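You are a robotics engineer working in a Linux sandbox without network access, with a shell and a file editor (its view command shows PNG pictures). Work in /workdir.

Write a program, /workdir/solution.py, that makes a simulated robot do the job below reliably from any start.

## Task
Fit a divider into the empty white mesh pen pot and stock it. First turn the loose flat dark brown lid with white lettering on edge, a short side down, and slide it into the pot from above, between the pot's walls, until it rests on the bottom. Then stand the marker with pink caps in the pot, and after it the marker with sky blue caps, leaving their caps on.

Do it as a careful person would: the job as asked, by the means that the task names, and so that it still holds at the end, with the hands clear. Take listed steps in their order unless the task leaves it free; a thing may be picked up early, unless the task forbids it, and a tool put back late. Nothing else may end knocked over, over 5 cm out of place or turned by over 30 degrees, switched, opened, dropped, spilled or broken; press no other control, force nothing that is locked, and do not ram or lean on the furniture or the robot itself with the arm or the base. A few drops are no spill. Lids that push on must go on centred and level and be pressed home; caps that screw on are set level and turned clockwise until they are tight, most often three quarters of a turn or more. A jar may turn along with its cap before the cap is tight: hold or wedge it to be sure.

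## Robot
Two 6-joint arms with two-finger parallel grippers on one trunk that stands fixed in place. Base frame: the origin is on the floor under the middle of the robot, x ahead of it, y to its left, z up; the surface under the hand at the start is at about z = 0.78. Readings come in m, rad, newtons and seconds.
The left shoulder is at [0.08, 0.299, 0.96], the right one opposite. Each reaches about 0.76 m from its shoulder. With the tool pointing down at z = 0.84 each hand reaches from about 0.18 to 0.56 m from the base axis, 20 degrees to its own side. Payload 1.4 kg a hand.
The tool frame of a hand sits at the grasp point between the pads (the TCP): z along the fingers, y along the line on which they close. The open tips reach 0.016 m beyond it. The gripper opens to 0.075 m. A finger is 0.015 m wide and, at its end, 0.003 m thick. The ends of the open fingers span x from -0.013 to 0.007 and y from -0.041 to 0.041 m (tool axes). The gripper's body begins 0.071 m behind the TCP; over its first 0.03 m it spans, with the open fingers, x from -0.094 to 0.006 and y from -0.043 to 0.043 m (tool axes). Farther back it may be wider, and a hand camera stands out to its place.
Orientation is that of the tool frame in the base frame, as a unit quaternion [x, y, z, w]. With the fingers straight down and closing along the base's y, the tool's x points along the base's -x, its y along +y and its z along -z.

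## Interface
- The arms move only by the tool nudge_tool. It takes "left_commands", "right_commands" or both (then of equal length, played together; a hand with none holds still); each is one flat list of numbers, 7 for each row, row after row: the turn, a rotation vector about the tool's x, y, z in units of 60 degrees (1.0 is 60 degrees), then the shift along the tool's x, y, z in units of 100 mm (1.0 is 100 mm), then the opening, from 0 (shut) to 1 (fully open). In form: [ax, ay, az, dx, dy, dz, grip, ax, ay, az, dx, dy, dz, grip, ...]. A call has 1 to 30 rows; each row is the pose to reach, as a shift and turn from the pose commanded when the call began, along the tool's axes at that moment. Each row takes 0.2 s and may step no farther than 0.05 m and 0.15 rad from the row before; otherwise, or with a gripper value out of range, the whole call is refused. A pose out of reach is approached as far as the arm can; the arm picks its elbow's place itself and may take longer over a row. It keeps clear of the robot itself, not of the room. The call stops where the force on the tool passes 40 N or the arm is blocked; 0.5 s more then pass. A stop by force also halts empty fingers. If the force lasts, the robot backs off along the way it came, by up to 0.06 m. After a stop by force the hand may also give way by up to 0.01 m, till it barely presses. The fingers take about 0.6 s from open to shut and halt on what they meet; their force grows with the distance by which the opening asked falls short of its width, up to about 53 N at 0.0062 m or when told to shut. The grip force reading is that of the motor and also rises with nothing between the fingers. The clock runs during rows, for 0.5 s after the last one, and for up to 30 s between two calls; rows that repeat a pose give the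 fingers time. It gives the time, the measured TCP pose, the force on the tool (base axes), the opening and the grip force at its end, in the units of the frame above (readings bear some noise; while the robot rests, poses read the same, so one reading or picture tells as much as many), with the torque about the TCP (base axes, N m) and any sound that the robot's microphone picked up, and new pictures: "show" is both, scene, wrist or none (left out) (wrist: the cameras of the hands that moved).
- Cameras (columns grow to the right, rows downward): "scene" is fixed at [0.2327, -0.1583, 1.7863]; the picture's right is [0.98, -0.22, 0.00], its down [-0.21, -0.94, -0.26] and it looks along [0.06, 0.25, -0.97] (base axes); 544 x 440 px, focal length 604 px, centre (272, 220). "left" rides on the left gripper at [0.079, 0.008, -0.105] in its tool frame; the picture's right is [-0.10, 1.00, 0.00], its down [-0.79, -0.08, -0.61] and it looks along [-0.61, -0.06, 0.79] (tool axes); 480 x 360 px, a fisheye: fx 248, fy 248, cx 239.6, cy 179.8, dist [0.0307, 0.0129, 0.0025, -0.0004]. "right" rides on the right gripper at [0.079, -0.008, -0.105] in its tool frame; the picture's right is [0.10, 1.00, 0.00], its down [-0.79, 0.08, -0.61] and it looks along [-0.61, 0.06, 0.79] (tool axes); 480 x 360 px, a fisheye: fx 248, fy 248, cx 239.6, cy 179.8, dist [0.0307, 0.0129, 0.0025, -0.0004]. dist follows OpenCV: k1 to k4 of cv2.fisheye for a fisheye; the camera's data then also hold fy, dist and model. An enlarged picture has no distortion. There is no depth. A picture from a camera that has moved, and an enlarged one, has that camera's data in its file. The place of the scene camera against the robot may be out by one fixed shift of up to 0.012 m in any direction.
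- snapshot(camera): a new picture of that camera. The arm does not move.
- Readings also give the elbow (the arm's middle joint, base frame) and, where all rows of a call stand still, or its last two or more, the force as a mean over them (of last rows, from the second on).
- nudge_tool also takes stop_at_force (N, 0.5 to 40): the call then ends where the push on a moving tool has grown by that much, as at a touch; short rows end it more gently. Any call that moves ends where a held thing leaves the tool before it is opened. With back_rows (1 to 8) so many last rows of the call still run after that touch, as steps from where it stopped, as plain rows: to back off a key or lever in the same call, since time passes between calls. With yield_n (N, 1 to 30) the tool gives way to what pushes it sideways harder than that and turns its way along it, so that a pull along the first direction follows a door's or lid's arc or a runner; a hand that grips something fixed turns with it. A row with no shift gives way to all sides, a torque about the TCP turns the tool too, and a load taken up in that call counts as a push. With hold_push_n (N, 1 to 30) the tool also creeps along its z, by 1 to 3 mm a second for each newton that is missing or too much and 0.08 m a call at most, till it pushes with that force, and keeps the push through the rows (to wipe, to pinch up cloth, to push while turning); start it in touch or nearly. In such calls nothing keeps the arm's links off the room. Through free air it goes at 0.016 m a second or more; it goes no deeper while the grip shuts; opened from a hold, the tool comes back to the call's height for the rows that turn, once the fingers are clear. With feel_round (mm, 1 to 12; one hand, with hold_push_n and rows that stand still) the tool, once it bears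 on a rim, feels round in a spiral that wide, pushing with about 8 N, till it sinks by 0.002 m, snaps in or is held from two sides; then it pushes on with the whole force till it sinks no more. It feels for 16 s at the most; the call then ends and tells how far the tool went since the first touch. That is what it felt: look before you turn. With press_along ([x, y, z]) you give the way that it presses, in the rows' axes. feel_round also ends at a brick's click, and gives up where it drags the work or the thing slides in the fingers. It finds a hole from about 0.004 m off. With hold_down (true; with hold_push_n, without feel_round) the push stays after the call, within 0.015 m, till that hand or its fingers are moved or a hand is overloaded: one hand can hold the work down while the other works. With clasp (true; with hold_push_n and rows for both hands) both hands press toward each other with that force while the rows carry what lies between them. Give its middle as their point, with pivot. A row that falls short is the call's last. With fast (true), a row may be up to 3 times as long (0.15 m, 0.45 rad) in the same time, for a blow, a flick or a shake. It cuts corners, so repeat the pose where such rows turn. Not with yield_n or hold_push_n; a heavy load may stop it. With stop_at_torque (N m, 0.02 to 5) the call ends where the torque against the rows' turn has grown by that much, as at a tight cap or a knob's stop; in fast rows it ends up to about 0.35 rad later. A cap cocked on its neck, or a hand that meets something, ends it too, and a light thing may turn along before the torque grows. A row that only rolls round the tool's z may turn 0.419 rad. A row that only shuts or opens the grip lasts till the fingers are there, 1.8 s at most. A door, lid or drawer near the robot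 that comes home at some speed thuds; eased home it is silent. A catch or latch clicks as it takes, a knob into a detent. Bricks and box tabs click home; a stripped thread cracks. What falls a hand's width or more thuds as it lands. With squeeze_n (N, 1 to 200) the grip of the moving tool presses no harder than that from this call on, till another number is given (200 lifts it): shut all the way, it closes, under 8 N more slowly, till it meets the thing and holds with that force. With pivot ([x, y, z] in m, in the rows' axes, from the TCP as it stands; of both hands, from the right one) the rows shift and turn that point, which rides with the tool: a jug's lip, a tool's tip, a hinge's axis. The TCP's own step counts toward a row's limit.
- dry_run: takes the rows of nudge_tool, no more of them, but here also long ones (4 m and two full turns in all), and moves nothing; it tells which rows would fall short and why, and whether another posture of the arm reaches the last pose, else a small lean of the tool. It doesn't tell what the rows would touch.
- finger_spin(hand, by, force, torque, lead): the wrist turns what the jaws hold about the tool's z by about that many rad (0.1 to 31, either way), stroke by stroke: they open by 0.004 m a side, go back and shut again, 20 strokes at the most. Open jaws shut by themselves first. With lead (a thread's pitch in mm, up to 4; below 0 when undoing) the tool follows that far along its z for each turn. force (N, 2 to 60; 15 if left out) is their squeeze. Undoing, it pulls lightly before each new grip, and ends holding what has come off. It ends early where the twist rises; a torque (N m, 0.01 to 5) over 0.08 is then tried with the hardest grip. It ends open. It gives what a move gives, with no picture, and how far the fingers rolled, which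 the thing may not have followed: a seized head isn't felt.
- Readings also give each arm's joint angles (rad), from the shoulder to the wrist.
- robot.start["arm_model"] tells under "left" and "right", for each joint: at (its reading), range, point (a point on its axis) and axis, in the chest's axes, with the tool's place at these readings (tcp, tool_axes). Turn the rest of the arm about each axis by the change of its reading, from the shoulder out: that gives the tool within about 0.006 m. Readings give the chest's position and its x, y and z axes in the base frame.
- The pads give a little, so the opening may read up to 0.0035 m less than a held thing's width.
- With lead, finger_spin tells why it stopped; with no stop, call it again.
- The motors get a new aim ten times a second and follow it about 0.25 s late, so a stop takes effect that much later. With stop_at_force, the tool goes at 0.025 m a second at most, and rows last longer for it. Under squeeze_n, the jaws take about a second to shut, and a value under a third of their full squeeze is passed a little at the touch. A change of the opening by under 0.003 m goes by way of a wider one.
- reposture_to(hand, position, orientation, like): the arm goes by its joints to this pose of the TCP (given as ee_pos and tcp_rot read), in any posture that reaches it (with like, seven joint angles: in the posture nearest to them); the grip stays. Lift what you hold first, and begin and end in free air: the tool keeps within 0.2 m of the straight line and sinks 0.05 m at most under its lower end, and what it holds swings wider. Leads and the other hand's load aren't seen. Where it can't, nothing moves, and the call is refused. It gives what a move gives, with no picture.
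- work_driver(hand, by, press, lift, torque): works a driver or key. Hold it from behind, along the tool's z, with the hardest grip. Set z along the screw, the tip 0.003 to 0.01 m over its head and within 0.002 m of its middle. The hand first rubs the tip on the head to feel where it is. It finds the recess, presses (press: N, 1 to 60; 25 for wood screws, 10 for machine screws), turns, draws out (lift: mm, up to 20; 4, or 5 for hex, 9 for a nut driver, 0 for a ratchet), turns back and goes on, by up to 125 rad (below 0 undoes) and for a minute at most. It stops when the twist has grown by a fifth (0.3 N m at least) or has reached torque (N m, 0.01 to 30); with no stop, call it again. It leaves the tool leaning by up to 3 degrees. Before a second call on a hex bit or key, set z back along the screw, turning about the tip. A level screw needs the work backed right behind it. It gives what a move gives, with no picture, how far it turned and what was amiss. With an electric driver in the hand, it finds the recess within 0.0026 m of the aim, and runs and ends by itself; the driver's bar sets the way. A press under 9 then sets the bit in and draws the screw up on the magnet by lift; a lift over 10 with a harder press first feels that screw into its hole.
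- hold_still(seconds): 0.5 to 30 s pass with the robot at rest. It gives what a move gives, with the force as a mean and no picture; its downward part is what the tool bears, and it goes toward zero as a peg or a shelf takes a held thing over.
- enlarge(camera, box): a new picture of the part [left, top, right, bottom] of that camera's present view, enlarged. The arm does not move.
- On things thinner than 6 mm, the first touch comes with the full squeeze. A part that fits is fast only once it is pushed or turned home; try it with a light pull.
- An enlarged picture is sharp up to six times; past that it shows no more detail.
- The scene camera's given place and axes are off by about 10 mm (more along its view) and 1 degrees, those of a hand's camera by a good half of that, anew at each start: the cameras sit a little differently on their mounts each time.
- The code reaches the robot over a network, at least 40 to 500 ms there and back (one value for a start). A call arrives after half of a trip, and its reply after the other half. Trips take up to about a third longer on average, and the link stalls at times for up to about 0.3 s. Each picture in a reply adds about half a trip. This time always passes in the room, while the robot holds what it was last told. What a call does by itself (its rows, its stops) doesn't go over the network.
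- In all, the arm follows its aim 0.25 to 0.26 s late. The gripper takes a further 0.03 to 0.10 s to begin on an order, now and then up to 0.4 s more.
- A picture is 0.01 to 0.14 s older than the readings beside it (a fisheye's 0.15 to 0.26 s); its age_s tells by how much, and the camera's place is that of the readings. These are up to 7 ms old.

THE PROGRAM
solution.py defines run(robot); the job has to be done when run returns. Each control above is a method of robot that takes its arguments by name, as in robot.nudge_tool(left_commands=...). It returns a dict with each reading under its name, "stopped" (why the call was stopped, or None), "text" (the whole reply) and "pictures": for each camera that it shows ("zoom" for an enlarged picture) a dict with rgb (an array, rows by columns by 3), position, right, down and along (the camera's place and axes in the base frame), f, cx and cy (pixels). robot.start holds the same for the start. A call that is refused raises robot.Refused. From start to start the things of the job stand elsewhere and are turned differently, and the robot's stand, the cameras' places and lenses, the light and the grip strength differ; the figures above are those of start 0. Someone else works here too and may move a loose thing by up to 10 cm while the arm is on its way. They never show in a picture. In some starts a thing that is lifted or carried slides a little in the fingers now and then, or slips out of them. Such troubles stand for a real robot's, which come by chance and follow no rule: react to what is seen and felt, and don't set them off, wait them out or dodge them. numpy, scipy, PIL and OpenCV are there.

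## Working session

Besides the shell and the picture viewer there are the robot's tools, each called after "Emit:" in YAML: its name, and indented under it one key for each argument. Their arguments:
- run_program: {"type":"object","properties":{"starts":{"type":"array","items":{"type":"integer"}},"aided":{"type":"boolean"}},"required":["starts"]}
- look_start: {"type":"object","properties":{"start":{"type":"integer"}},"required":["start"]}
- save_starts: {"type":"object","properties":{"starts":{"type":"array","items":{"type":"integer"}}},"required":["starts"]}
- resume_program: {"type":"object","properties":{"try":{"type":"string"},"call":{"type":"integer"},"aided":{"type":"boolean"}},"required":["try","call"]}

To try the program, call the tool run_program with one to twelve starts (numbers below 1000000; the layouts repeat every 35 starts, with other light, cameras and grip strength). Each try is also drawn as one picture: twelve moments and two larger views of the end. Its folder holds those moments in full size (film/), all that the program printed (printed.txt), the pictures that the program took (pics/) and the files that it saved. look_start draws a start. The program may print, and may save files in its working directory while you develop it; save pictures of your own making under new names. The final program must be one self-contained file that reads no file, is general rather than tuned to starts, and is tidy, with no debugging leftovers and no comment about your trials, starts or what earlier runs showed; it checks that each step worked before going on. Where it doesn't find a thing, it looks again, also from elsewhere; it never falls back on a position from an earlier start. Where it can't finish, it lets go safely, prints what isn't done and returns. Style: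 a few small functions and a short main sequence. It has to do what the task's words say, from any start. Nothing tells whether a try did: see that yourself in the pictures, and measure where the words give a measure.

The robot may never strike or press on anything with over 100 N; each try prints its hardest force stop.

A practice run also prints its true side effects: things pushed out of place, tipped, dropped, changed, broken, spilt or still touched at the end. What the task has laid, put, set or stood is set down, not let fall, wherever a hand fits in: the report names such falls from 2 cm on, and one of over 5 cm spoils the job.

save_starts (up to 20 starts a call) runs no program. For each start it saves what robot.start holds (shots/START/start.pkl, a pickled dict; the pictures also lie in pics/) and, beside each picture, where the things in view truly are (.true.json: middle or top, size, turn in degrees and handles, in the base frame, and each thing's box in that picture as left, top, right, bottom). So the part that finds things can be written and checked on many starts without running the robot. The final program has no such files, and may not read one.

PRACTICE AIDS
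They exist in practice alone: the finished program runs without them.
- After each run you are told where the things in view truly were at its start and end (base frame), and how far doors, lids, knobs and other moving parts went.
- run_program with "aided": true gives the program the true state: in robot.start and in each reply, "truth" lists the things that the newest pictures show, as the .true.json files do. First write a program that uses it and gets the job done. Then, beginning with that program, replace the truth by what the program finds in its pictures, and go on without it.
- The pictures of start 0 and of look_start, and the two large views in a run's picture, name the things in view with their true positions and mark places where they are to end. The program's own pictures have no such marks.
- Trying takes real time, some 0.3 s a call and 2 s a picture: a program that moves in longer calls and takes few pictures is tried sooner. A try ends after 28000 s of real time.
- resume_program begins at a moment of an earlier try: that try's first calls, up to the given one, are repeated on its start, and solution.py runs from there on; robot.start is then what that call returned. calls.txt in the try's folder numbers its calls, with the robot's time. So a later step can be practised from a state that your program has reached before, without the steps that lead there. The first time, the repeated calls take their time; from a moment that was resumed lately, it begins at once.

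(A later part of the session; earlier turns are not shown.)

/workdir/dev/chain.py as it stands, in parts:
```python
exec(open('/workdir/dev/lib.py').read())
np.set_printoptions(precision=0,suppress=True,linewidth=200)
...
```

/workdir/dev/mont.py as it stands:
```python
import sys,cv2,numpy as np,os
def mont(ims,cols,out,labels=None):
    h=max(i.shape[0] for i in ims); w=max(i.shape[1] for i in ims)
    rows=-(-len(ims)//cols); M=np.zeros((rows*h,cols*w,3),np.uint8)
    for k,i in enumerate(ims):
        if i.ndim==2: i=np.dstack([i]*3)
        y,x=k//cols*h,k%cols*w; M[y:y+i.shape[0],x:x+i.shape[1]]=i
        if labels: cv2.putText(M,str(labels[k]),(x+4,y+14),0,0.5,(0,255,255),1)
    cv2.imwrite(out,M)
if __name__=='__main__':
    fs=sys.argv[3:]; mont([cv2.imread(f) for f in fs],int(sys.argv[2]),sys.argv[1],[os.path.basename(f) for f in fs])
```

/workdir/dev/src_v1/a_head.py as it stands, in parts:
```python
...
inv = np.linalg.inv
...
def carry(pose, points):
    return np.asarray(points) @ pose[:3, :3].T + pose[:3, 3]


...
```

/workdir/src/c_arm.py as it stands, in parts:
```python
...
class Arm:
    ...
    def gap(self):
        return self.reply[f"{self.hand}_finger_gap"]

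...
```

Emit:
run_program:
  starts: [1,2]
  aided: true

```text
start 1: the program ran to its end; ended at 367 s after 136 calls; force stops 0; side effects: none; picture: runs/010_start1/film.png
truly, at the start (base frame, m): brown ink pad lid middle [0.45, -0.15, 0.786], turned -90.0 degrees; pen pot top [0.482, -0.018, 0.784], turned 4.0 degrees; pink marker middle [0.42, 0.165, 0.787], turned 0.0 degrees; sky blue marker middle [0.51, 0.185, 0.787], turned 0.0 degrees; pink fine tip cap middle [0.42, 0.088, 0.787], turned 180.0 degrees; pink brush tip cap middle [0.42, 0.212, 0.787], turned 0.0 degrees; pen pot middle [0.482, -0.018, 0.829], turned 4.0 degrees; sky blue fine tip cap middle [0.51, 0.108, 0.787], turned 180.0 degrees; sky blue brush tip cap middle [0.51, 0.232, 0.787], turned 0.0 degrees; dotted embossing plate middle [0.625, -0.525, 0.783], turned -88.0 degrees; green card strip middle [0.64, -0.36, 0.78]; dark green fine tip cap middle [0.659, 0.272, 0.787], turned 54.0 degrees; turtle card strip middle [0.692, 0.075, 0.784]
truly, at the end (base frame, m): brown ink pad lid middle [0.485, -0.02, 0.831], turned 30.0 degrees; pen pot top [0.485, -0.021, 0.784], turned 4.0 degrees; pink marker middle [0.51, -0.035, 0.876], turned -128.0 degrees; sky blue marker middle [0.486, -0.049, 0.874], turned -123.0 degrees; stamp scrubber middle [0.625, 0.49, 0.786], turned -88.0 degrees
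truly, parts that move: spray button slides from 0 (shut) to 6 (open) mm: -0 at the start, -0 to -0 on the way, -0 at the end; square punch ram slides from 0 (shut) to 8 (open) mm: -0 at the start, -0 to -0 on the way, -0 at the end
missing: []

start 2: the program ran to its end; ended at 406 s after 139 calls; force stops 0; side effects: none; picture: runs/010_start2/film.png
truly, at the start (base frame, m): brown ink pad lid middle [0.4, -0.2, 0.786], turned -90.0 degrees; pen pot top [0.424, -0.038, 0.784], turned 10.0 degrees; pink marker middle [0.37, 0.115, 0.787], turned 0.0 degrees; sky blue marker middle [0.46, 0.135, 0.787], turned 0.0 degrees; pink brush tip cap middle [0.37, 0.162, 0.787], turned 0.0 degrees; pink fine tip cap middle [0.37, 0.038, 0.787], turned 180.0 degrees; sky blue brush tip cap middle [0.46, 0.182, 0.787], turned 0.0 degrees; sky blue fine tip cap middle [0.46, 0.058, 0.787], turned 180.0 degrees; pen pot middle [0.424, -0.038, 0.829], turned 10.0 degrees; dark green fine tip cap middle [0.609, 0.222, 0.787], turned 54.0 degrees; dotted embossing plate middle [0.575, -0.575, 0.783], turned -88.0 degrees; green card strip middle [0.59, -0.41, 0.78]; turtle card strip middle [0.642, 0.025, 0.784]; dark green marker middle [0.672, 0.178, 0.787], turned -126.0 degrees; grid paper pad middle [0.646, -0.008, 0.782], turned -92.0 degrees; white card panel middle [0.598, -0.295, 0.78]
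truly, at the end (base frame, m): brown ink pad lid middle [0.425, -0.038, 0.831], turned 39.0 degrees; pen pot top [0.423, -0.038, 0.784], turned 9.0 degrees; pink marker middle [0.445, -0.018, 0.878], turned -126.0 degrees; sky blue marker middle [0.43, -0.064, 0.874], turned -138.0 degrees; stamp scrubber middle [0.575, 0.44, 0.786], turned -88.0 degrees; green card strip middle [0.59, -0.41, 0.78]; dotted embossing plate middle [0.575, -0.575, 0.783], turned -88.0 degrees; white card panel middle [0.598, -0.295, 0.78]; sky blue brush tip cap middle [0.445, -0.073, 0.917], turned -138.0 degrees
truly, parts that move: spray button slides from 0 (shut) to 6 (open) mm: -0 at the start, -0 to -0 on the way, -0 at the end; square punch ram slides from 0 (shut) to 8 (open) mm: -0 at the start, -0 to -0 on the way, -0 at the end
missing: []
```

```bash
cd /workdir; grep -v "fit fingers" runs/010_start1/dbg.txt | sed 's/ \+/ /g; s/\[ /[/g' | cut -c1-150 | grep -v "TRUE.*marker.*tilt 90" | head -120
```

```text
 fit lid 0.88 moved [-0.1 -0. 0. 0. 0. -0.7] at [454. -155.9 785.7]
 fit lid 0.91 moved [-0. 0.1 0. 0. 0. 0.2] at [454.1 -155.8 785.7] size 0.9831
 fit pot 0.44 moved [0.4 -0.5 0. 0. 0. -1.5] at [486.4 -24.5 878. ]
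== fetch lid call 14
 fit lid 0.92 moved [-0.1 0.1 0. 0. 0. -0.5] at [454.1 -155.9 785.7]
== pick_up lid call 16
 look #26 call 20 right True corr [3.8 -7.6 1.4] [-0.3 -0.9 0.3] tcp [458.1 -206.3 900.1] gap 0.0748
 TRUE brown ink pad lid [0.45, -0.15, 0.786] yaw -90.0 tilt 0 [0.78, 0.791]
 TRUE pen pot [0.482, -0.018, 0.829] yaw 4.0 tilt 0 [0.78, 0.878]
 fit lid 0.83 moved [-0. 0.2 -0. 0. 0. -0.3] at [454.2 -155.8 785.7]
 move right t=49.2 calls 1 left [-0.1 -0.5 -1. ] [0.2 -0.3 0.3] F [-0.4, -1.2, 1.5]
 look #30 call 22 right True corr [-0. -1.4 -0.6] [-0.3 0.3 0. ] tcp [453.5 -199.7 841.8] gap 0.0748
 fit lid 0.87 moved [0.1 -0.1 -0. 0. 0. 0.1] at [454.1 -156. 785.7]
 move right t=55.5 calls 3 left [0.1 -1.2 -1.6] [-0. -0.1 0.3] F [3.2, -1.6, -1.1]
 look #36 call 26 right True corr [-0.7 2. 0.2] [0.3 0. -0.1] tcp [453.1 -197.2 813.9] gap 0.0748
 fit lid 0.88 moved [-0. 0. 0. 0. 0. 0.1] at [454.1 -155.9 785.7]
 move right t=59.2 calls 1 left [-0.3 0.4 0.7] [-0.1 -0. -0. ] F [-3.1, 0.7, 2.0]
 look #40 call 28 right True corr [0.3 0.4 0.5] [-0.1 0. -0.1] tcp [453.7 -197.2 798.5] gap 0.0748
 fit lid 0.89 moved [-0. -0. -0. 0. 0. -0.] at [454.1 -155.9 785.7]
 move right t=64.5 calls 1 left [-0.9 0.6 -3. ] [0.4 -0. 0.3] F [0.5, -0.2, -1.9]
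 look #45 call 31 right True corr [-0.4 -0.6 -0.8] [0.1 -0.1 0.2] tcp [452.9 -197.1 819.8] gap 0.0674
 TRUE brown ink pad lid [0.449, -0.15, 0.807] yaw -90.0 tilt 1 [0.801, 0.813]
 fit lid 0.89 moved [-0.2 0.7 0.9 -0.1 -1.3 0.3] at [453.5 -155.7 807.7]
== put_in call 31
 move right t=69.2 calls 1 left [-0.6 0.2 -1.6] [0. 0. -0.] F [0.1, 0.8, -1.7]
 look #51 call 35 right True corr [-0.6 1.2 1. ] [1.4 0.1 0.1] tcp [500.6 -122. 1008.6] gap 0.0674
 TRUE brown ink pad lid [0.488, -0.123, 0.967] yaw 35.0 tilt 58 [0.923, 1.011]
 fit pot 0.26 moved [0.1 -0.1 0. 0. 0. -0. ] at [486.6 -24.6 878. ]
 look #56 call 38 right True corr [-1.3 -1.4 -1.3] [-0. -0. -0.3] tcp [476.3 -33.2 1003.6] gap 0.0674
 TRUE brown ink pad lid [0.482, -0.021, 0.962] yaw 60.0 tilt 89 [0.915, 1.01]
 fit lid 0.89 moved [0.1 0. 0.1 -0. -0.4 -0.1] at [485.5 -27.1 962. ]
 move right t=100.2 calls 3 left [-0.2 -0.9 0.2] [0.2 0.2 0. ] F [-2.0, -1.1, -2.4]
 look #62 call 42 right True corr [0.1 -0.1 -0.1] [-0. 0.1 0. ] tcp [477.7 -31.9 978.8] gap 0.0674
 TRUE brown ink pad lid [0.483, -0.019, 0.937] yaw 43.0 tilt 88 [0.89, 0.985]
 fit lid 0.89 moved [0. -0. 0.1 -0. -0.2 -0. ] at [486.3 -25.9 937.1]
 fit pot 0.08 moved [0.9 1.3 -0.4 0. 0. -0. ] at [487.5 -23.3 877.6]
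 move right t=104.6 calls 1 left [-0.8 -0.4 -1.5] [0.1 0.2 -0.1] F [0.6, 0.6, 1.3]
 look #67 call 44 right True corr [0.8 -0.8 0.3] [0.1 0. 0.1] tcp [477.9 -31.8 947.5] gap 0.0674
 TRUE brown ink pad lid [0.482, -0.019, 0.906] yaw 44.0 tilt 88 [0.858, 0.953]
 TRUE pen pot [0.483, -0.019, 0.829] yaw 4.0 tilt 0 [0.78, 0.878]
 fit lid 0.89 moved [0. -0. 0.1 0. -0. -0. ] at [486.4 -26. 905.8]
 fit pot 0.27 moved [-0.2 -0.9 0.3 0. 0. -0. ] at [486.3 -25.5 878.3]
 move right t=108.8 calls 1 left [-0. -0.6 -1.4] [0.2 0.2 -0. ] F [0.3, 0.5, 2.9]
 look #72 call 46 right True corr [0.2 -0.5 0.3] [-0. -0.1 -0. ] tcp [478.2 -31.7 910.6] gap 0.0674
 TRUE brown ink pad lid [0.483, -0.019, 0.869] yaw 45.0 tilt 88 [0.821, 0.916]
 fit pot 0.20 moved [0.4 -0.5 -0.2 0. 0. -0. ] at [487. -25.1 877.8]
 move right t=112.5 calls 1 left [1. 0.3 0.3] [0.1 -0.2 -0. ] F [1.3, 0.1, 2.6]
 look #76 call 48 right True corr [0.2 -0.1 0.2] [-0. 0. -0.] tcp [479.2 -30.4 892.4] gap 0.0674
 TRUE brown ink pad lid [0.484, -0.018, 0.851] yaw 46.0 tilt 88 [0.803, 0.898]
 fit pot 0.04 moved [-0.2 -1.3 -0.3 0. 0. -0. ] at [486.3 -25.9 877.7]
 move right t=118.9 calls 1 left [0.8 0.2 -2.2] [0. -0.1 -0. ] F [4.0, 1.8, -1.2]
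== inspect call 50
 look #83 call 53 right True corr [0.5 4.1 -0.4] [0.1 -0. 0.3] tcp [436.7 -54. 1019. ] gap 0.0751
 TRUE brown ink pad lid [0.485, -0.02, 0.831] yaw -148.0 tilt 90 [0.784, 0.878]
 TRUE pen pot [0.485, -0.021, 0.829] yaw 4.0 tilt 0 [0.78, 0.878]
 fit pot 0.54 moved [-0.1 0.5 0. 0. 0. -1. ] at [489.9 -27.5 878. ]
 caps pink marker 0 
 caps blue marker 0 
 fit divider 0.47 moved [-0.8 1.8 0. 0. 0. -58.7] at [489.2 -25.7 878. ]
 fit divider 0.43 moved [1.9 2.8 0. 0. 0. 76.6] at [489.4 -24.2 878. ]
 fit divider 0.50 moved [3. 1.4 0. 0. 0. 31.6] at [488.6 -24.5 878. ]
 fit divider 0.48 moved [3. -1.2 0. 0. 0. -12.9] at [488.7 -24.5 878. ]
== fetch pink marker call 57
 fit pink marker 0.71 moved [0.6 0.2 0. 0. 0. -0.3] at [425.8 144.6 786.7]
== pick_up pink marker call 59
 look #100 call 63 left True corr [3. -5.5 -0.1] [1.1 0. 2.3] tcp [428.1 179.8 899. ] gap 0.075
 fit pink marker 0.67 moved [-1.2 0.1 -0.5 0. 0. -0.1] at [425.8 143.5 786.2]
 move left t=166.3 calls 1 left [-0.1 -0.1 -1.5] [0. -0.1 -0. ] F [0.6, -0.5, 1.4]
 look #104 call 65 left True corr [-0.1 -1.8 0.7] [-0.3 0. 0.3] tcp [425.8 181.6 842.2] gap 0.075
 fit pink marker 0.68 moved [0.4 -0.1 -0.4 0. 0. -0.1] at [425.9 143.9 785.8]
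 move left t=169.5 calls 1 left [0.3 0.3 -1. ] [-0.3 -0.1 -0.1] F [0.5, -0.9, 2.5]
 look #108 call 67 left True corr [-0.2 -0.2 -0. ] [0.1 0. -0. ] tcp [426.3 183.9 813.4] gap 0.075
 fit pink marker 0.55 moved [0.2 -0. -0.2 0. 0. -0. ] at [425.9 144. 785.7]
 move left t=172.5 calls 1 left [-1.4 -0.4 0.9] [-0.2 -0. -0.1] F [0.6, 0.9, 2.2]
 look #112 call 69 left True corr [0.4 0.3 0.1] [0. -0. -0.] tcp [425.1 183.9 797.3] gap 0.075
 fit pink marker 0.48 moved [0.2 -0.1 -0.1 0. 0. 0.1] at [425.9 144.2 785.6]
 move left t=179.7 calls 1 left [-1.2 -0.2 -2.6] [-0.5 0.1 -0.3] F [1.3, -0.1, -2.8]
 look #117 call 72 left True corr [-0. 0.9 -0.4] [0.2 0. -0.1] tcp [423. 183.9 819.1] gap 0.0134
 fit pink marker 0.36 moved [-2.6 1.3 -1.7 -0. -2.2 0.8] at [423.5 142.2 805.9]
 fit pink marker 0.36 moved [0. 1.5 0. -0. -0. 0.6] at [423.3 144.9 807.6]
== put_in call 72
 move left t=184.1 calls 1 left [-1.5 0.4 -0.2] [-0.2 0. -0. ] F [0.7, 0.4, -1.6]
 look #125 call 77 left True corr [-3.5 -2.8 -1.2] [-1.7 -1.8 -1.1] tcp [398.9 -75.9 1007.8] gap 0.0134
 TRUE pink marker [0.392, -0.071, 0.981] yaw -125.0 tilt 30 [0.927, 1.036]
 fit pot 0.40 moved [-2.1 1.7 0. 0. 0. -0. ] at [487.9 -25.8 878. ]
 fit divider 0.22 moved [-2. -1.6 0. 0. 0. -18.8] at [485.9 -27.3 878. ]
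 fit divider 0.18 moved [0.5 11. 0. 0. 0. 28.1] at [480.7 -17.5 878. ]
 fit divider 0.38 moved [1.2 2.7 0. 0. 0. 31.6] at [485.2 -24.5 878. ]
 fit divider 0.37 moved [2.9 1.1 0. 0. 0. -13.4] at [485. -24.4 878. ]
 look #134 call 80 left True corr [1.1 0.1 4.6] [-0.1 0.5 0.4] tcp [508.1 -16.9 1040.7] gap 0.0134
 TRUE pink marker [0.509, -0.017, 1.014] yaw -127.0 tilt 7 [0.955, 1.074]
 fit pink marker 0.36 moved [-1.5 -0.2 -2.7 -0. 0.4 -0.1] at [515.4 -22.5 998.8]
 fit pink marker 0.32 moved [-0. 0.1 0. -0. -0. -0.1] at [513.6 -20.8 1000.6]
 move left t=214.3 calls 1 left [-0.3 -0.8 -2.2] [0.3 0.4 0.1] F [5.1, -3.0, 1.4]
 look #139 call 82 left True corr [-0.6 -0.5 0.1] [-0.2 0. 0.1] tcp [508.5 -18.8 1007. ] gap 0.0134
 TRUE pink marker [0.51, -0.018, 0.98] yaw -127.0 tilt 7 [0.921, 1.04]
 fit pink marker 0.31 moved [-1.8 -0.2 -2.8 0. -0.2 -0. ] at [516. -24.8 964.8]
 fit pink marker 0.27 moved [0. 0. 0. 0. -0. -0.] at [514.1 -23. 966.9]
 fit pot 0.03 moved [1.8 -1.2 0.6 0. 0. -0. ] at [489.7 -27. 878.6]
 move left t=217.7 calls 1 left [-1.4 0.4 -2.9] [0. 0.3 -0.1] F [0.5, -1.9, 1.2]
 look #145 call 84 left True corr [-0.6 2.4 -1.5] [0.1 -0.4 -0.4] tcp [505.9 -13.5 974.7] gap 0.0134
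 TRUE pink marker [0.508, -0.015, 0.95] yaw -127.0 tilt 6 [0.891, 1.01]
 fit pink marker 0.31 moved [-1.8 -0.2 -3. -0. -0.2 -0. ] at [513.7 -20.1 932.6]
 fit pink marker 0.27 moved [0. 0.1 0. -0. 0. 0.1] at [511.7 -18.2 934.7]
 fit pot 0.28 moved [2. -0.7 -1.7 0. 0. -0. ] at [489.9 -26.5 876.3]
 move left t=221.9 calls 1 left [-1.3 -0.1 1.1] [0.2 0.2 -0.2] F [0.0, -0.6, 1.6]
 look #151 call 86 left True corr [1. 2.6 -0.9] [-0. -0.3 -0.2] tcp [504.4 -11.6 942.3] gap 0.0134
 TRUE pink marker [0.507, -0.013, 0.919] yaw -127.0 tilt 7 [0.859, 0.978]
 fit pot 0.40 moved [1.1 0.7 -2. 0. 0. -0. ] at [489. -25.1 876. ]
 move left t=225.2 calls 1 left [0.8 -0.9 0.6] [-0.2 -0.4 -0.2] F [-4.1, 3.8, 1.0]
 look #155 call 88 left True corr [0.8 -0.3 0.9] [0.1 0.4 -0.1] tcp [502.9 -12.7 902.6] gap 0.0134
 TRUE pink marker [0.505, -0.013, 0.878] yaw -127.0 tilt 7 [0.819, 0.938]
 fit pot 0.36 moved [0.5 0.6 -1.3 0. 0. -0. ] at [488.4 -25.1 876.7]
 move left t=231.2 calls 1 left [2.4 -1.2 0.4] [-0.2 -0.2 -0.2] F [3.2, -1.8, -0.1]
== inspect call 90
 look #162 call 93 left True corr [1.6 -2.9 -2.8] [-0.4 -0.2 0.1] tcp [444.6 7.2 1014.9] gap 0.0304
 TRUE brown ink pad lid [0.484, -0.021, 0.831] yaw -150.0 tilt 92 [0.784, 0.878]
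 TRUE pink marker [0.507, -0.038, 0.875] yaw -127.0 tilt 21 [0.817, 0.934]
 fit pot 0.48 moved [0. 0.4 0. 0. 0. -1.7] at [490. -27.6 878. ]
 caps pink marker 434 [27.3 -31. 39.3]
```

View /workdir/runs/010_start1/film.png

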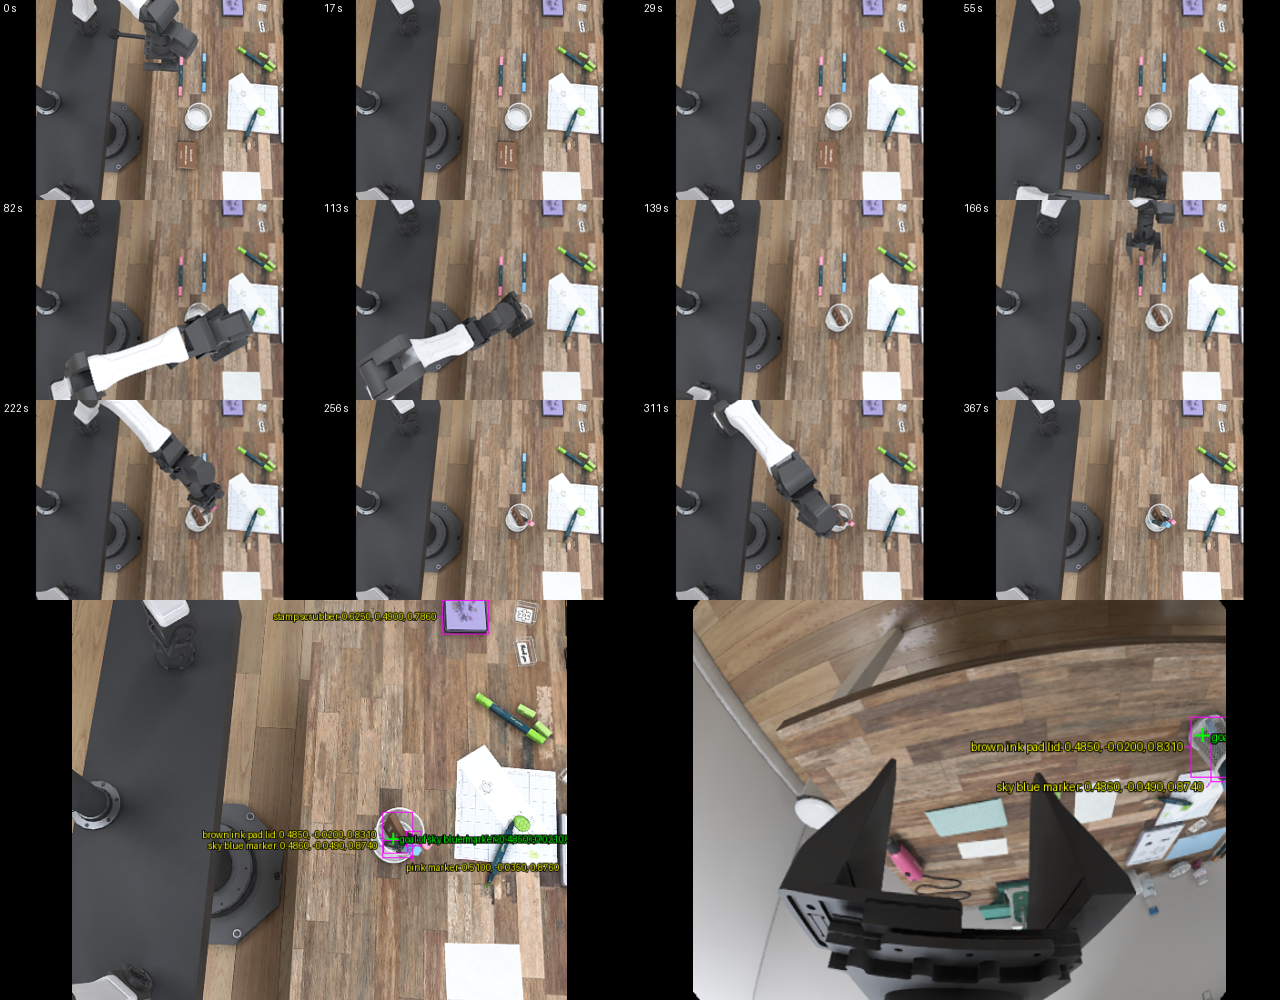

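Emit:
run_program:
  starts: [3,4,5,6,7,8,9,10,11,12]
  aided: true

```text
start 3: the program ran to its end; ended at 433 s after 137 calls; force stops 0; side effects: none; picture: runs/011_start3/film.png
truly, at the start (base frame, m): brown ink pad lid middle [0.45, -0.15, 0.786], turned -90.0 degrees; pen pot top [0.487, 0.001, 0.784], turned -75.0 degrees; pink marker middle [0.42, 0.165, 0.787], turned 0.0 degrees; sky blue marker middle [0.51, 0.185, 0.787], turned 0.0 degrees; pink fine tip cap middle [0.42, 0.088, 0.787], turned 180.0 degrees; pink brush tip cap middle [0.42, 0.212, 0.787], turned 0.0 degrees; pen pot middle [0.487, 0.001, 0.829], turned -75.0 degrees; sky blue fine tip cap middle [0.51, 0.108, 0.787], turned 180.0 degrees; sky blue brush tip cap middle [0.51, 0.232, 0.787], turned 0.0 degrees; dotted embossing plate middle [0.625, -0.525, 0.783], turned -88.0 degrees; green card strip middle [0.64, -0.36, 0.78]; dark green fine tip cap middle [0.659, 0.272, 0.787], turned 54.0 degrees
truly, at the end (base frame, m): brown ink pad lid middle [0.487, 0.001, 0.831], turned 33.0 degrees; pen pot top [0.487, 0.001, 0.784], turned -75.0 degrees; pink marker middle [0.512, -0.011, 0.875], turned -126.0 degrees; sky blue marker middle [0.489, -0.026, 0.875], turned -131.0 degrees; pencil middle [0.4, 0.65, 0.784], turned -90.0 degrees; pencil middle [0.45, 0.65, 0.784], turned -90.0 degrees; stamp scrubber middle [0.625, 0.49, 0.786], turned -88.0 degrees; dotted embossing plate middle [0.625, -0.525, 0.783], turned -88.0 degrees
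truly, parts that move: spray button slides from 0 (shut) to 6 (open) mm: -0 at the start, -0 to -0 on the way, -0 at the end; square punch ram slides from 0 (shut) to 8 (open) mm: -0 at the start, -0 to -0 on the way, -0 at the end
missing: []

start 4: the program ran to its end; ended at 125 s after 48 calls; force stops 0; side effects: none; picture: runs/011_start4/film.png
truly, at the start (base frame, m): brown ink pad lid middle [0.45, -0.15, 0.786], turned -90.0 degrees; pen pot top [0.513, 0.017, 0.784], turned -178.0 degrees; pink marker middle [0.42, 0.165, 0.787], turned 0.0 degrees; sky blue marker middle [0.51, 0.185, 0.787], turned 0.0 degrees; pink brush tip cap middle [0.42, 0.212, 0.787], turned 0.0 degrees; pink fine tip cap middle [0.42, 0.088, 0.787], turned 180.0 degrees; sky blue fine tip cap middle [0.51, 0.108, 0.787], turned 180.0 degrees; sky blue brush tip cap middle [0.51, 0.232, 0.787], turned 0.0 degrees; pen pot middle [0.513, 0.017, 0.829], turned -178.0 degrees; dotted embossing plate middle [0.625, -0.525, 0.783], turned -88.0 degrees; green card strip middle [0.64, -0.36, 0.78]
truly, at the end (base frame, m): brown ink pad lid middle [0.513, 0.017, 0.831], turned -145.0 degrees; pen pot top [0.513, 0.017, 0.784], turned -178.0 degrees; pink marker middle [0.42, 0.165, 0.787], turned 0.0 degrees; sky blue marker middle [0.51, 0.185, 0.787], turned 0.0 degrees; pen pot middle [0.513, 0.017, 0.829], turned -178.0 degrees; pink fine tip cap middle [0.42, 0.088, 0.787], turned 180.0 degrees; sky blue fine tip cap middle [0.51, 0.108, 0.787], turned 180.0 degrees; light green marker middle [0.676, -0.046, 0.79], turned 157.0 degrees; pink brush tip cap middle [0.42, 0.212, 0.787], turned 0.0 degrees; grid paper pad middle [0.696, 0.042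, 0.782], turned -92.0 degrees; turtle card strip middle [0.692, 0.075, 0.784]; sky blue brush tip cap middle [0.51, 0.232, 0.787], turned 0.0 degrees; white card panel middle [0.648, -0.245, 0.78]; pencil middle [0.4, 0.65, 0.784], turned -90.0 degrees; pencil middle [0.45, 0.65, 0.784], turned -90.0 degrees; dark green fine tip cap middle [0.659, 0.272, 0.787], turned 54.0 degrees
truly, parts that move: spray button slides from 0 (shut) to 6 (open) mm: -0 at the start, -0 to -0 on the way, -0 at the end; square punch ram slides from 0 (shut) to 8 (open) mm: -0 at the start, -0 to -0 on the way, -0 at the end
 line 754, in g
    try: return f(*a, **k)
                ~^^^^^^^^^
  File "solution.py", line 666, in inspect
    arm.travel(leaning(pot[:3, 3] + 0.14 * UP + 0.06 * turn("z", side)[:3, 0], side, 25))
    ~~~~~~~~~~^^^^^^^^^^^^^^^^^^^^^^^^^^^^^^^^^^^^^^^^^^^^^^^^^^^^^^^^^^^^^^^^^^^^^^^^^^^
  File "solution.py", line 429, in travel
    first, last = self.angles, self.reach(target)
                               ~~~~~~~~~~^^^^^^^^
  File "solution.py", line 380, in reach
    raise Trouble(f"the {self.hand} arm does not reach that far")
<run_path>.Trouble: the right arm does not reach that far

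start 5: the program ran to its end; ended at 368 s after 137 calls; force stops 0; side effects: none; picture: runs/011_start5/film.png
truly, at the start (base frame, m): brown ink pad lid middle [0.4, -0.15, 0.786], turned -90.0 degrees; pen pot top [0.419, -0.007, 0.784], turned 13.0 degrees; pink marker middle [0.37, 0.165, 0.787], turned 0.0 degrees; sky blue marker middle [0.46, 0.185, 0.787], turned 0.0 degrees; pink fine tip cap middle [0.37, 0.088, 0.787], turned 180.0 degrees; pink brush tip cap middle [0.37, 0.212, 0.787], turned 0.0 degrees; pen pot middle [0.419, -0.007, 0.829], turned 13.0 degrees; sky blue fine tip cap middle [0.46, 0.108, 0.787], turned 180.0 degrees; sky blue brush tip cap middle [0.46, 0.232, 0.787], turned 0.0 degrees; dotted embossing plate middle [0.575, -0.525, 0.783], turned -88.0 degrees; green card strip middle [0.59, -0.36, 0.78]; white card panel middle [0.598, -0.245, 0.78]
truly, at the end (base frame, m): brown ink pad lid middle [0.42, -0.009, 0.831], turned 35.0 degrees; pen pot top [0.42, -0.007, 0.784], turned 14.0 degrees; pink marker middle [0.443, -0.018, 0.87], turned -126.0 degrees; sky blue marker middle [0.421, -0.034, 0.875], turned -135.0 degrees; pencil middle [0.35, 0.65, 0.784], turned -90.0 degrees; pencil middle [0.4, 0.65, 0.784], turned -90.0 degrees; stamp scrubber middle [0.575, 0.49, 0.786], turned -88.0 degrees; dotted embossing plate middle [0.575, -0.525, 0.783], turned -88.0 degrees
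truly, parts that move: spray button slides from 0 (shut) to 6 (open) mm: -0 at the start, -0 to -0 on the way, -0 at the end; square punch ram slides from 0 (shut) to 8 (open) mm: -0 at the start, -0 to -0 on the way, -0 at the end
solution.py:491: RuntimeWarning: divide by zero encountered in divide
  return view.balance(np.nanmedian(view.sample(view.rgb, points) / wide.sample(wide.rgb, points), axis=(0, 1)))
missing: []

start 6: the program ran to its end; ended at 489 s after 169 calls; force stops 0; side effects: none; picture: runs/011_start6/film.png
truly, at the start (base frame, m): brown ink pad lid middle [0.4, -0.15, 0.786], turned -90.0 degrees; pen pot top [0.43, -0.004, 0.784], turned -120.0 degrees; pink marker middle [0.37, 0.165, 0.787], turned 0.0 degrees; sky blue marker middle [0.46, 0.185, 0.787], turned 0.0 degrees; pink brush tip cap middle [0.37, 0.212, 0.787], turned 0.0 degrees; pink fine tip cap middle [0.37, 0.088, 0.787], turned 180.0 degrees; sky blue fine tip cap middle [0.46, 0.108, 0.787], turned 180.0 degrees; sky blue brush tip cap middle [0.46, 0.232, 0.787], turned 0.0 degrees; pen pot middle [0.43, -0.004, 0.829], turned -120.0 degrees; dotted embossing plate middle [0.575, -0.525, 0.783], turned -88.0 degrees; dark green fine tip cap middle [0.609, 0.272, 0.787], turned 54.0 degrees; green card strip middle [0.59, -0.36, 0.78]; turtle card strip middle [0.642, 0.075, 0.784]; grid paper pad middle [0.646, 0.042, 0.782], turned -92.0 degrees; dark green marker middle [0.672, 0.228, 0.787], turned -126.0 degrees; light green marker middle [0.626, -0.046, 0.79], turned 157.0 degrees
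truly, at the end (base frame, m): brown ink pad lid middle [0.432, -0.004, 0.831], turned 39.0 degrees; pen pot top [0.43, -0.004, 0.784], turned -120.0 degrees; pink marker middle [0.435, 0.014, 0.878], turned -131.0 degrees; sky blue marker middle [0.437, -0.03, 0.874], turned -142.0 degrees; pencil middle [0.35, 0.65, 0.784], turned -90.0 degrees; pencil middle [0.4, 0.65, 0.784], turned -90.0 degrees; stamp scrubber middle [0.575, 0.49, 0.786], turned -88.0 degrees; dotted embossing plate middle [0.575, -0.525, 0.783], turned -88.0 degrees; stamp cleaner spray middle [0.58, 0.625, 0.83], turned -90.0 degrees; green card strip middle [0.59, -0.36, 0.78]; sky blue brush tip cap middle [0.452, -0.041, 0.916], turned -142.0 degrees
truly, parts that move: spray button slides from 0 (shut) to 6 (open) mm: -0 at the start, -0 to -0 on the way, -0 at the end
the right arm was stopped: stopped in row 8 (right hand): the held thing left the tool; the commanded pose is now the measured one
missing: []

start 7: the program ran to its end; ended at 406 s after 139 calls; force stops 0; side effects: none; picture: runs/011_start7/film.png
truly, at the start (base frame, m): brown ink pad lid middle [0.4, -0.15, 0.786], turned -90.0 degrees; pen pot top [0.418, 0.0, 0.784], turned 6.0 degrees; pink marker middle [0.37, 0.165, 0.787], turned 0.0 degrees; sky blue marker middle [0.46, 0.185, 0.787], turned 0.0 degrees; pen pot middle [0.418, 0.0, 0.829], turned 6.0 degrees; pink brush tip cap middle [0.37, 0.212, 0.787], turned 0.0 degrees; pink fine tip cap middle [0.37, 0.088, 0.787], turned 180.0 degrees; sky blue brush tip cap middle [0.46, 0.232, 0.787], turned 0.0 degrees; sky blue fine tip cap middle [0.46, 0.108, 0.787], turned 180.0 degrees; white card panel middle [0.598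, -0.245, 0.78]; light green marker middle [0.626, -0.046, 0.79], turned 157.0 degrees; dark green fine tip cap middle [0.609, 0.272, 0.787], turned 54.0 degrees; green card strip middle [0.59, -0.36, 0.78]; grid paper pad middle [0.646, 0.042, 0.782], turned -92.0 degrees; turtle card strip middle [0.642, 0.075, 0.784]; dark green marker middle [0.672, 0.228, 0.787], turned -126.0 degrees
truly, at the end (base frame, m): brown ink pad lid middle [0.416, -0.002, 0.831], turned -136.0 degrees; pen pot top [0.418, 0.0, 0.784], turned 6.0 degrees; pink marker middle [0.406, -0.016, 0.878], turned -128.0 degrees; sky blue marker middle [0.442, -0.015, 0.875], turned -129.0 degrees; dotted embossing plate middle [0.575, -0.525, 0.783], turned -88.0 degrees; stamp scrubber middle [0.575, 0.49, 0.786], turned -88.0 degrees; green card strip middle [0.59, -0.36, 0.78]; dark green fine tip cap middle [0.609, 0.272, 0.787], turned 54.0 degrees
truly, parts that move: spray button slides from 0 (shut) to 6 (open) mm: -0 at the start, -0 to -0 on the way, -0 at the end
missing: []

start 8: the program ran to its end; ended at 612 s after 204 calls; force stops 0; side effects: none; picture: runs/011_start8/film.png
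truly, at the start (base frame, m): brown ink pad lid middle [0.4, -0.1, 0.786], turned -90.0 degrees; pen pot top [0.421, 0.054, 0.784], turned -9.0 degrees; pink marker middle [0.37, 0.215, 0.787], turned 0.0 degrees; sky blue marker middle [0.46, 0.235, 0.787], turned 0.0 degrees; pink brush tip cap middle [0.37, 0.262, 0.787], turned 0.0 degrees; pink fine tip cap middle [0.37, 0.138, 0.787], turned 180.0 degrees; sky blue brush tip cap middle [0.46, 0.282, 0.787], turned 0.0 degrees; sky blue fine tip cap middle [0.46, 0.158, 0.787], turned 180.0 degrees; pen pot middle [0.421, 0.054, 0.829], turned -9.0 degrees; dotted embossing plate middle [0.575, -0.475, 0.783], turned -88.0 degrees; dark green fine tip cap middle [0.609, 0.322, 0.787], turned 54.0 degrees; green card strip middle [0.59, -0.31, 0.78]; turtle card strip middle [0.642, 0.125, 0.784]; dark green marker middle [0.672, 0.278, 0.787], turned -126.0 degrees; grid paper pad middle [0.646, 0.092, 0.782], turned -92.0 degrees; light green marker middle [0.626, 0.004, 0.79], turned 157.0 degrees
truly, at the end (base frame, m): brown ink pad lid middle [0.419, 0.052, 0.831], turned -144.0 degrees; pen pot top [0.421, 0.053, 0.784], turned -6.0 degrees; pink marker middle [0.441, 0.039, 0.869], turned -145.0 degrees; sky blue marker middle [0.434, -0.029, 0.787], turned 68.0 degrees; dotted embossing plate middle [0.575, -0.475, 0.783], turned -88.0 degrees; green card strip middle [0.59, -0.31, 0.78]; dark green fine tip cap middle [0.609, 0.322, 0.787], turned 54.0 degrees
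truly, parts that move: spray button slides from 0 (shut) to 6 (open) mm: -0 at the start, -0 to -0 on the way, -0 at the end; square punch ram slides from 0 (shut) to 8 (open) mm: -0 at the start, -0 to -0 on the way, -0 at the end
the blue marker did not go into the pot
the blue marker did not go into the pot
the left arm was stopped: stopped in row 5 (left hand): the held thing left the tool; the commanded pose is now the measured one
the blue marker lies out of reach
the blue marker lies out of reach
missing: ['blue marker']

start 9: the program ran to its end; ended at 635 s after 213 calls; force stops 1, the hardest at 40 N; side effects: none; picture: runs/011_start9/film.png
truly, at the start (base frame, m): brown ink pad lid middle [0.45, -0.15, 0.786], turned -90.0 degrees; pen pot top [0.47, -0.017, 0.784], turned 1.0 degrees; pink marker middle [0.42, 0.165, 0.787], turned 0.0 degrees; sky blue marker middle [0.51, 0.185, 0.787], turned 0.0 degrees; pink brush tip cap middle [0.42, 0.212, 0.787], turned 0.0 degrees; pink fine tip cap middle [0.42, 0.088, 0.787], turned 180.0 degrees; pen pot middle [0.47, -0.017, 0.829], turned 1.0 degrees; sky blue fine tip cap middle [0.51, 0.108, 0.787], turned 180.0 degrees; sky blue brush tip cap middle [0.51, 0.232, 0.787], turned 0.0 degrees; dotted embossing plate middle [0.625, -0.525, 0.783], turned -88.0 degrees; green card strip middle [0.64, -0.36, 0.78]; dark green fine tip cap middle [0.659, 0.272, 0.787], turned 54.0 degrees; turtle card strip middle [0.692, 0.075, 0.784]
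truly, at the end (base frame, m): brown ink pad lid middle [0.475, -0.015, 0.831], turned 33.0 degrees; pen pot top [0.474, -0.016, 0.784], turned 5.0 degrees; pink marker middle [0.479, -0.044, 0.877], turned -129.0 degrees; sky blue marker middle [0.51, 0.185, 0.787], turned 0.0 degrees; pencil middle [0.4, 0.65, 0.784], turned -90.0 degrees; pencil middle [0.45, 0.65, 0.784], turned -90.0 degrees; sky blue brush tip cap middle [0.51, 0.232, 0.787], turned 0.0 degrees
truly, parts that move: spray button slides from 0 (shut) to 6 (open) mm: -0 at the start, -0 to -0 on the way, -0 at the end; square punch ram slides from 0 (shut) to 8 (open) mm: -0 at the start, -0 to -0 on the way, -0 at the end
the right arm was stopped: stopped in row 6 (right hand): the held thing left the tool; the commanded pose is now the measured one
the right arm was stopped: stopped in row 3 (right hand): the force on the tool passed its limit at 40 N (the readings are from after the stop); the commanded pose is now the measured one
the right arm was stopped: stopped in row 9 (right hand): the held thing left the tool; the commanded pose is now the measured one
the pot is not where it was
the lid did not go into the pot
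missing: ['pink marker', 'blue marker']

start 10: the program ran to its end; ended at 388 s after 146 calls; force stops 0; side effects: none; picture: runs/011_start10/film.png
truly, at the start (base frame, m): brown ink pad lid middle [0.35, -0.15, 0.786], turned -90.0 degrees; pen pot top [0.405, 0.009, 0.784], turned 126.0 degrees; pink marker middle [0.32, 0.165, 0.787], turned 0.0 degrees; sky blue marker middle [0.41, 0.185, 0.787], turned 0.0 degrees; pink brush tip cap middle [0.32, 0.212, 0.787], turned 0.0 degrees; sky blue brush tip cap middle [0.41, 0.232, 0.787], turned 0.0 degrees; sky blue fine tip cap middle [0.41, 0.108, 0.787], turned 180.0 degrees; pink fine tip cap middle [0.32, 0.088, 0.787], turned 180.0 degrees; pen pot middle [0.405, 0.009, 0.829], turned 126.0 degrees; dark green fine tip cap middle [0.559, 0.272, 0.787], turned 54.0 degrees; dark green marker middle [0.622, 0.228, 0.787], turned -126.0 degrees; dotted embossing plate middle [0.525, -0.525, 0.783], turned -88.0 degrees; green card strip middle [0.54, -0.36, 0.78]; turtle card strip middle [0.592, 0.075, 0.784]; light green fine tip cap middle [0.642, 0.253, 0.787], turned 61.0 degrees; grid paper pad middle [0.596, 0.042, 0.782], turned -92.0 degrees
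truly, at the end (base frame, m): brown ink pad lid middle [0.409, 0.009, 0.831], turned 43.0 degrees; pen pot top [0.407, 0.008, 0.784], turned 127.0 degrees; pink marker middle [0.429, 0.027, 0.878], turned -131.0 degrees; sky blue marker middle [0.416, -0.017, 0.874], turned -129.0 degrees; pencil middle [0.35, 0.65, 0.784], turned -90.0 degrees; dotted embossing plate middle [0.525, -0.525, 0.783], turned -88.0 degrees; stamp scrubber middle [0.525, 0.49, 0.786], turned -88.0 degrees; stamp cleaner spray middle [0.53, 0.625, 0.83], turned -90.0 degrees; green card strip middle [0.54, -0.36, 0.78]; dark green fine tip cap middle [0.559, 0.272, 0.787], turned 54.0 degrees
truly, parts that move: spray button slides from 0 (shut) to 6 (open) mm: -0 at the start, -0 to -0 on the way, -0 at the end
missing: []

start 11: the program ran to its end; ended at 428 s after 147 calls; force stops 0; side effects: none; picture: runs/011_start11/film.png
truly, at the start (base frame, m): brown ink pad lid middle [0.35, -0.1, 0.786], turned -90.0 degrees; pen pot top [0.405, 0.037, 0.784], turned 66.0 degrees; pink marker middle [0.32, 0.215, 0.787], turned 0.0 degrees; sky blue marker middle [0.41, 0.235, 0.787], turned 0.0 degrees; pink fine tip cap middle [0.32, 0.138, 0.787], turned 180.0 degrees; pink brush tip cap middle [0.32, 0.262, 0.787], turned 0.0 degrees; sky blue fine tip cap middle [0.41, 0.158, 0.787], turned 180.0 degrees; pen pot middle [0.405, 0.037, 0.829], turned 66.0 degrees; sky blue brush tip cap middle [0.41, 0.282, 0.787], turned 0.0 degrees; dotted embossing plate middle [0.525, -0.475, 0.783], turned -88.0 degrees; green card strip middle [0.54, -0.31, 0.78]; white card panel middle [0.548, -0.195, 0.78]; dark green fine tip cap middle [0.559, 0.322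, 0.787], turned 54.0 degrees; turtle card strip middle [0.592, 0.125, 0.784]; grid paper pad middle [0.596, 0.092, 0.782], turned -92.0 degrees; small white card middle [0.66, -0.465, 0.78]
truly, at the end (base frame, m): brown ink pad lid middle [0.405, 0.037, 0.831], turned -134.0 degrees; pen pot top [0.405, 0.038, 0.784], turned 66.0 degrees; pink marker middle [0.412, 0.011, 0.877], turned -128.0 degrees; sky blue marker middle [0.429, 0.032, 0.87], turned -106.0 degrees; dotted embossing plate middle [0.525, -0.475, 0.783], turned -88.0 degrees; stamp scrubber middle [0.525, 0.54, 0.786], turned -88.0 degrees; dark green fine tip cap middle [0.559, 0.322, 0.787], turned 54.0 degrees; green card strip middle [0.54, -0.31, 0.78]
truly, parts that move: spray button slides from 0 (shut) to 6 (open) mm: -0 at the start, -0 to -0 on the way, -0 at the end; square punch ram slides from 0 (shut) to 8 (open) mm: -0 at the start, -0 to -0 on the way, -0 at the end
missing: []

start 12: the program ran to its end; ended at 391 s after 135 calls; force stops 0; side effects: none; picture: runs/011_start12/film.png
truly, at the start (base frame, m): brown ink pad lid middle [0.4, -0.15, 0.786], turned -90.0 degrees; pink marker middle [0.37, 0.165, 0.787], turned 0.0 degrees; sky blue marker middle [0.46, 0.185, 0.787], turned 0.0 degrees; pink brush tip cap middle [0.37, 0.212, 0.787], turned 0.0 degrees; pink fine tip cap middle [0.37, 0.088, 0.787], turned 180.0 degrees; pen pot middle [0.42, -0.004, 0.829], turned -136.0 degrees; sky blue fine tip cap middle [0.46, 0.108, 0.787], turned 180.0 degrees; sky blue brush tip cap middle [0.46, 0.232, 0.787], turned 0.0 degrees; white card panel middle [0.598, -0.245, 0.78]; light green marker middle [0.626, -0.046, 0.79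], turned 157.0 degrees; dark green fine tip cap middle [0.609, 0.272, 0.787], turned 54.0 degrees; turtle card strip middle [0.642, 0.075, 0.784]; green card strip middle [0.59, -0.36, 0.78]; grid paper pad middle [0.646, 0.042, 0.782], turned -92.0 degrees; dark green marker middle [0.672, 0.228, 0.787], turned -126.0 degrees
truly, at the end (base frame, m): brown ink pad lid middle [0.422, -0.007, 0.831], turned -16.0 degrees; pen pot top [0.42, -0.008, 0.784], turned -140.0 degrees; pink marker middle [0.426, -0.034, 0.872], turned -150.0 degrees; sky blue marker middle [0.444, -0.015, 0.871], turned -143.0 degrees; dotted embossing plate middle [0.575, -0.525, 0.783], turned -88.0 degrees; green card strip middle [0.59, -0.36, 0.78]; pink brush tip cap middle [0.442, -0.048, 0.913], turned -150.0 degrees; sky blue brush tip cap middle [0.457, -0.032, 0.912], turned -143.0 degrees
truly, parts that move: spray button slides from 0 (shut) to 6 (open) mm: -0 at the start, -0 to -0 on the way, -0 at the end; square punch ram slides from 0 (shut) to 8 (open) mm: -0 at the start, -0 to -0 on the way, -0 at the end
missing: []
```

```bash
cd /workdir; cat > dev/slides.py <<'E'
# true pose of the load against the program's estimate, per look (aided runs)
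exec(open('/workdir/dev/lib.py').read())
np.set_printoptions(precision=0,suppress=True,linewidth=200)
NM={'lid':'brown ink pad lid','pink marker':'pink','blue marker':'sky blue'}
for run in sys.argv[1:]:
    L=pickle.load(open(glob.glob(f'/workdir/runs/{run}/log.pkl')[0],'rb'))
    f0=[r for t,r in L if t=='fit' and r['thing']=='pot'][0]['pose'][:3,3]
    t0=[x for t,r in L if t!='fit' and t!='look' for x in r.get('truth',[]) if x['name']=='pen pot' and 'centre' in x][0]
    off=np.r_[f0[:2]-t0['centre'][:2],0]; last=None; out=''
    for t,r in L:
        if t=='look':
            if r['load']!=last and out: print(run[4:],out); out=''
            if r['load']!=last and r['load']: out=r['load'][:4]+':'; ref=None; prev=None
            last=r['load']
            if not last: continue
            T={x['name']:x for x in L[r['index']][1].get('truth',[]) if 'centre' in x}
            n=NM[last]; gap=L[r['index']][1].get(r['hand']+'_finger_gap',0)
            x=T.get(n) or T.get(n+' marker')
            if not x: out+=' ?'; continue
            est=r['true']@r['held']
            if ref is None: ref=r['held']
            est0=r['true']@ref
            p=carry(inv(est0),np.array(x['centre'])+off)*1000
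            tl=np.degrees(np.arcsin(abs(est0[2,0]))); tt=x['tilt'] if last=='lid' else 90-x['tilt']
            v=np.r_[p,(90-abs(90-tt))-tl]
            if prev is None or abs(v-prev).max()>3.2: out+=f' #{r["index"]}(up{tl:.0f}){v}'.replace('. ',' ').replace('.]',']').replace('  ',' ').replace('[ ','['); prev=v
    if out: print(run[4:],out)
E
python dev/slides.py 010_start1 010_start2 011_start{3,4,5,6,7,8,9,10,11,12}
```

```text
start1 lid: #45(up0)[1 1 0 1]
start1 pink: #117(up0)[14 2 1 -0] #125(up60)[15 -1 -1 -0]
start1 blue: #197(up0)[17 3 1 -0] #204(up60)[18 -2 -1 -0]
start2 lid: #45(up0)[-1 0 1 -0]
start2 pink: #119(up0)[12 -6 0 -0] #127(up60)[16 -3 -0 -0]
start2 blue: #198(up0)[13 -3 2 -0] #215(up83)[16 0 1 0]
start3 lid: #44(up0)[-2 -2 -0 -0]
start3 pink: #115(up0)[16 2 2 -0]
start3 blue: #196(up0)[18 -2 2 -0] #218(up83)[15 -3 -0 -0]
start4 lid: #43(up0)[0 -1 -0 1] #50(up63)[-1 1 -3 5] #55(up89)[-0 1 -6 -6] #60(up82)[-1 1 -6 8]
start5 lid: #45(up0)[1 -1 -0 -0]
start5 pink: #117(up0)[14 2 1 -0] #125(up56)[14 -2 1 0]
start5 blue: #198(up0)[13 -1 0 -0] #218(up84)[15 -5 0 0]
start6 lid: #44(up0)[0 1 1 -0]
start6 lid: #90(up0)[-1 1 0 1]
start6 pink: #166(up0)[15 0 1 -0] #182(up85)[21 -3 -9 0] #193(up83)[16 -0 -3 1]
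start6 blue: #244(up0)[16 1 1 -0] #259(up83)[14 -4 -5 -0] #264(up85)[20 -2 -6 -2] #282(up83)[17 0 -2 0]
start7 lid: #46(up0)[1 1 -0 -0] #57(up88)[-5 -2 -4 -1] #61(up85)[-5 -1 -3 4]
start7 pink: #119(up0)[12 2 1 -0] #135(up83)[13 2 -4 4]
start7 blue: #199(up0)[13 0 1 -0]
start8 lid: #48(up0)[-1 -2 0 1] #60(up89)[1 -1 -4 -2] #66(up85)[-1 -1 -4 5]
start8 pink: #123(up0)[16 -4 2 -0] #131(up57)[15 0 0 2] #140(up83)[16 -0 -3 2]
start8 blue: #204(up0)[18 -4 3 -0] #211(up56)[17 1 -0 5] #224(up84)[17 2 -4 3] #259(up58)[11  2 -10  4] #280(up89)[11 1 -8 -3]
start9 lid: #124(up0)[0 -0 -0 -0]
start9 lid: #169(up0)[-1 -1 -1 1] #185(up59)[0 -1 -4 5] #190(up89)[1 -1 -3 -3] #196(up85)[1 -2 -3 5] #203(up87)[1 -1 -3 1] #226(up59)[-3 -1 -9 10] #231(up83)[-1 -1 -8 4] #236(up79)[-2 -1 -8 10]
start9 pink: #296(up0)[14 1 1 -0] #304(up61)[12 1 -3 3]
start10 lid: #48(up0)[1 1 0 -0]
start10 pink: #127(up0)[14 1 1 -0] #144(up83)[15 -2 -3 -0]
start10 blue: #210(up0)[15 1 1 -0] #218(up57)[19 -2 -1 -1] #226(up84)[15 -5 -1 -2]
start11 lid: #46(up0)[0 -2 -0 -0]
start11 pink: #118(up0)[11 0 -0 -0] #155(up85)[15 -2 -3 0]
start11 blue: #208(up0)[11 -1 0 -0] #215(up56)[17 -1 -1 -0] #223(up84)[12 -5 -4 -1] #228(up83)[15 -1 -2 0]
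start12 lid: #43(up0)[-0 1 0 -0]
start12 pink: #116(up0)[13 0 1 -0]
start12 blue: #194(up0)[15 2 0 -0]
```

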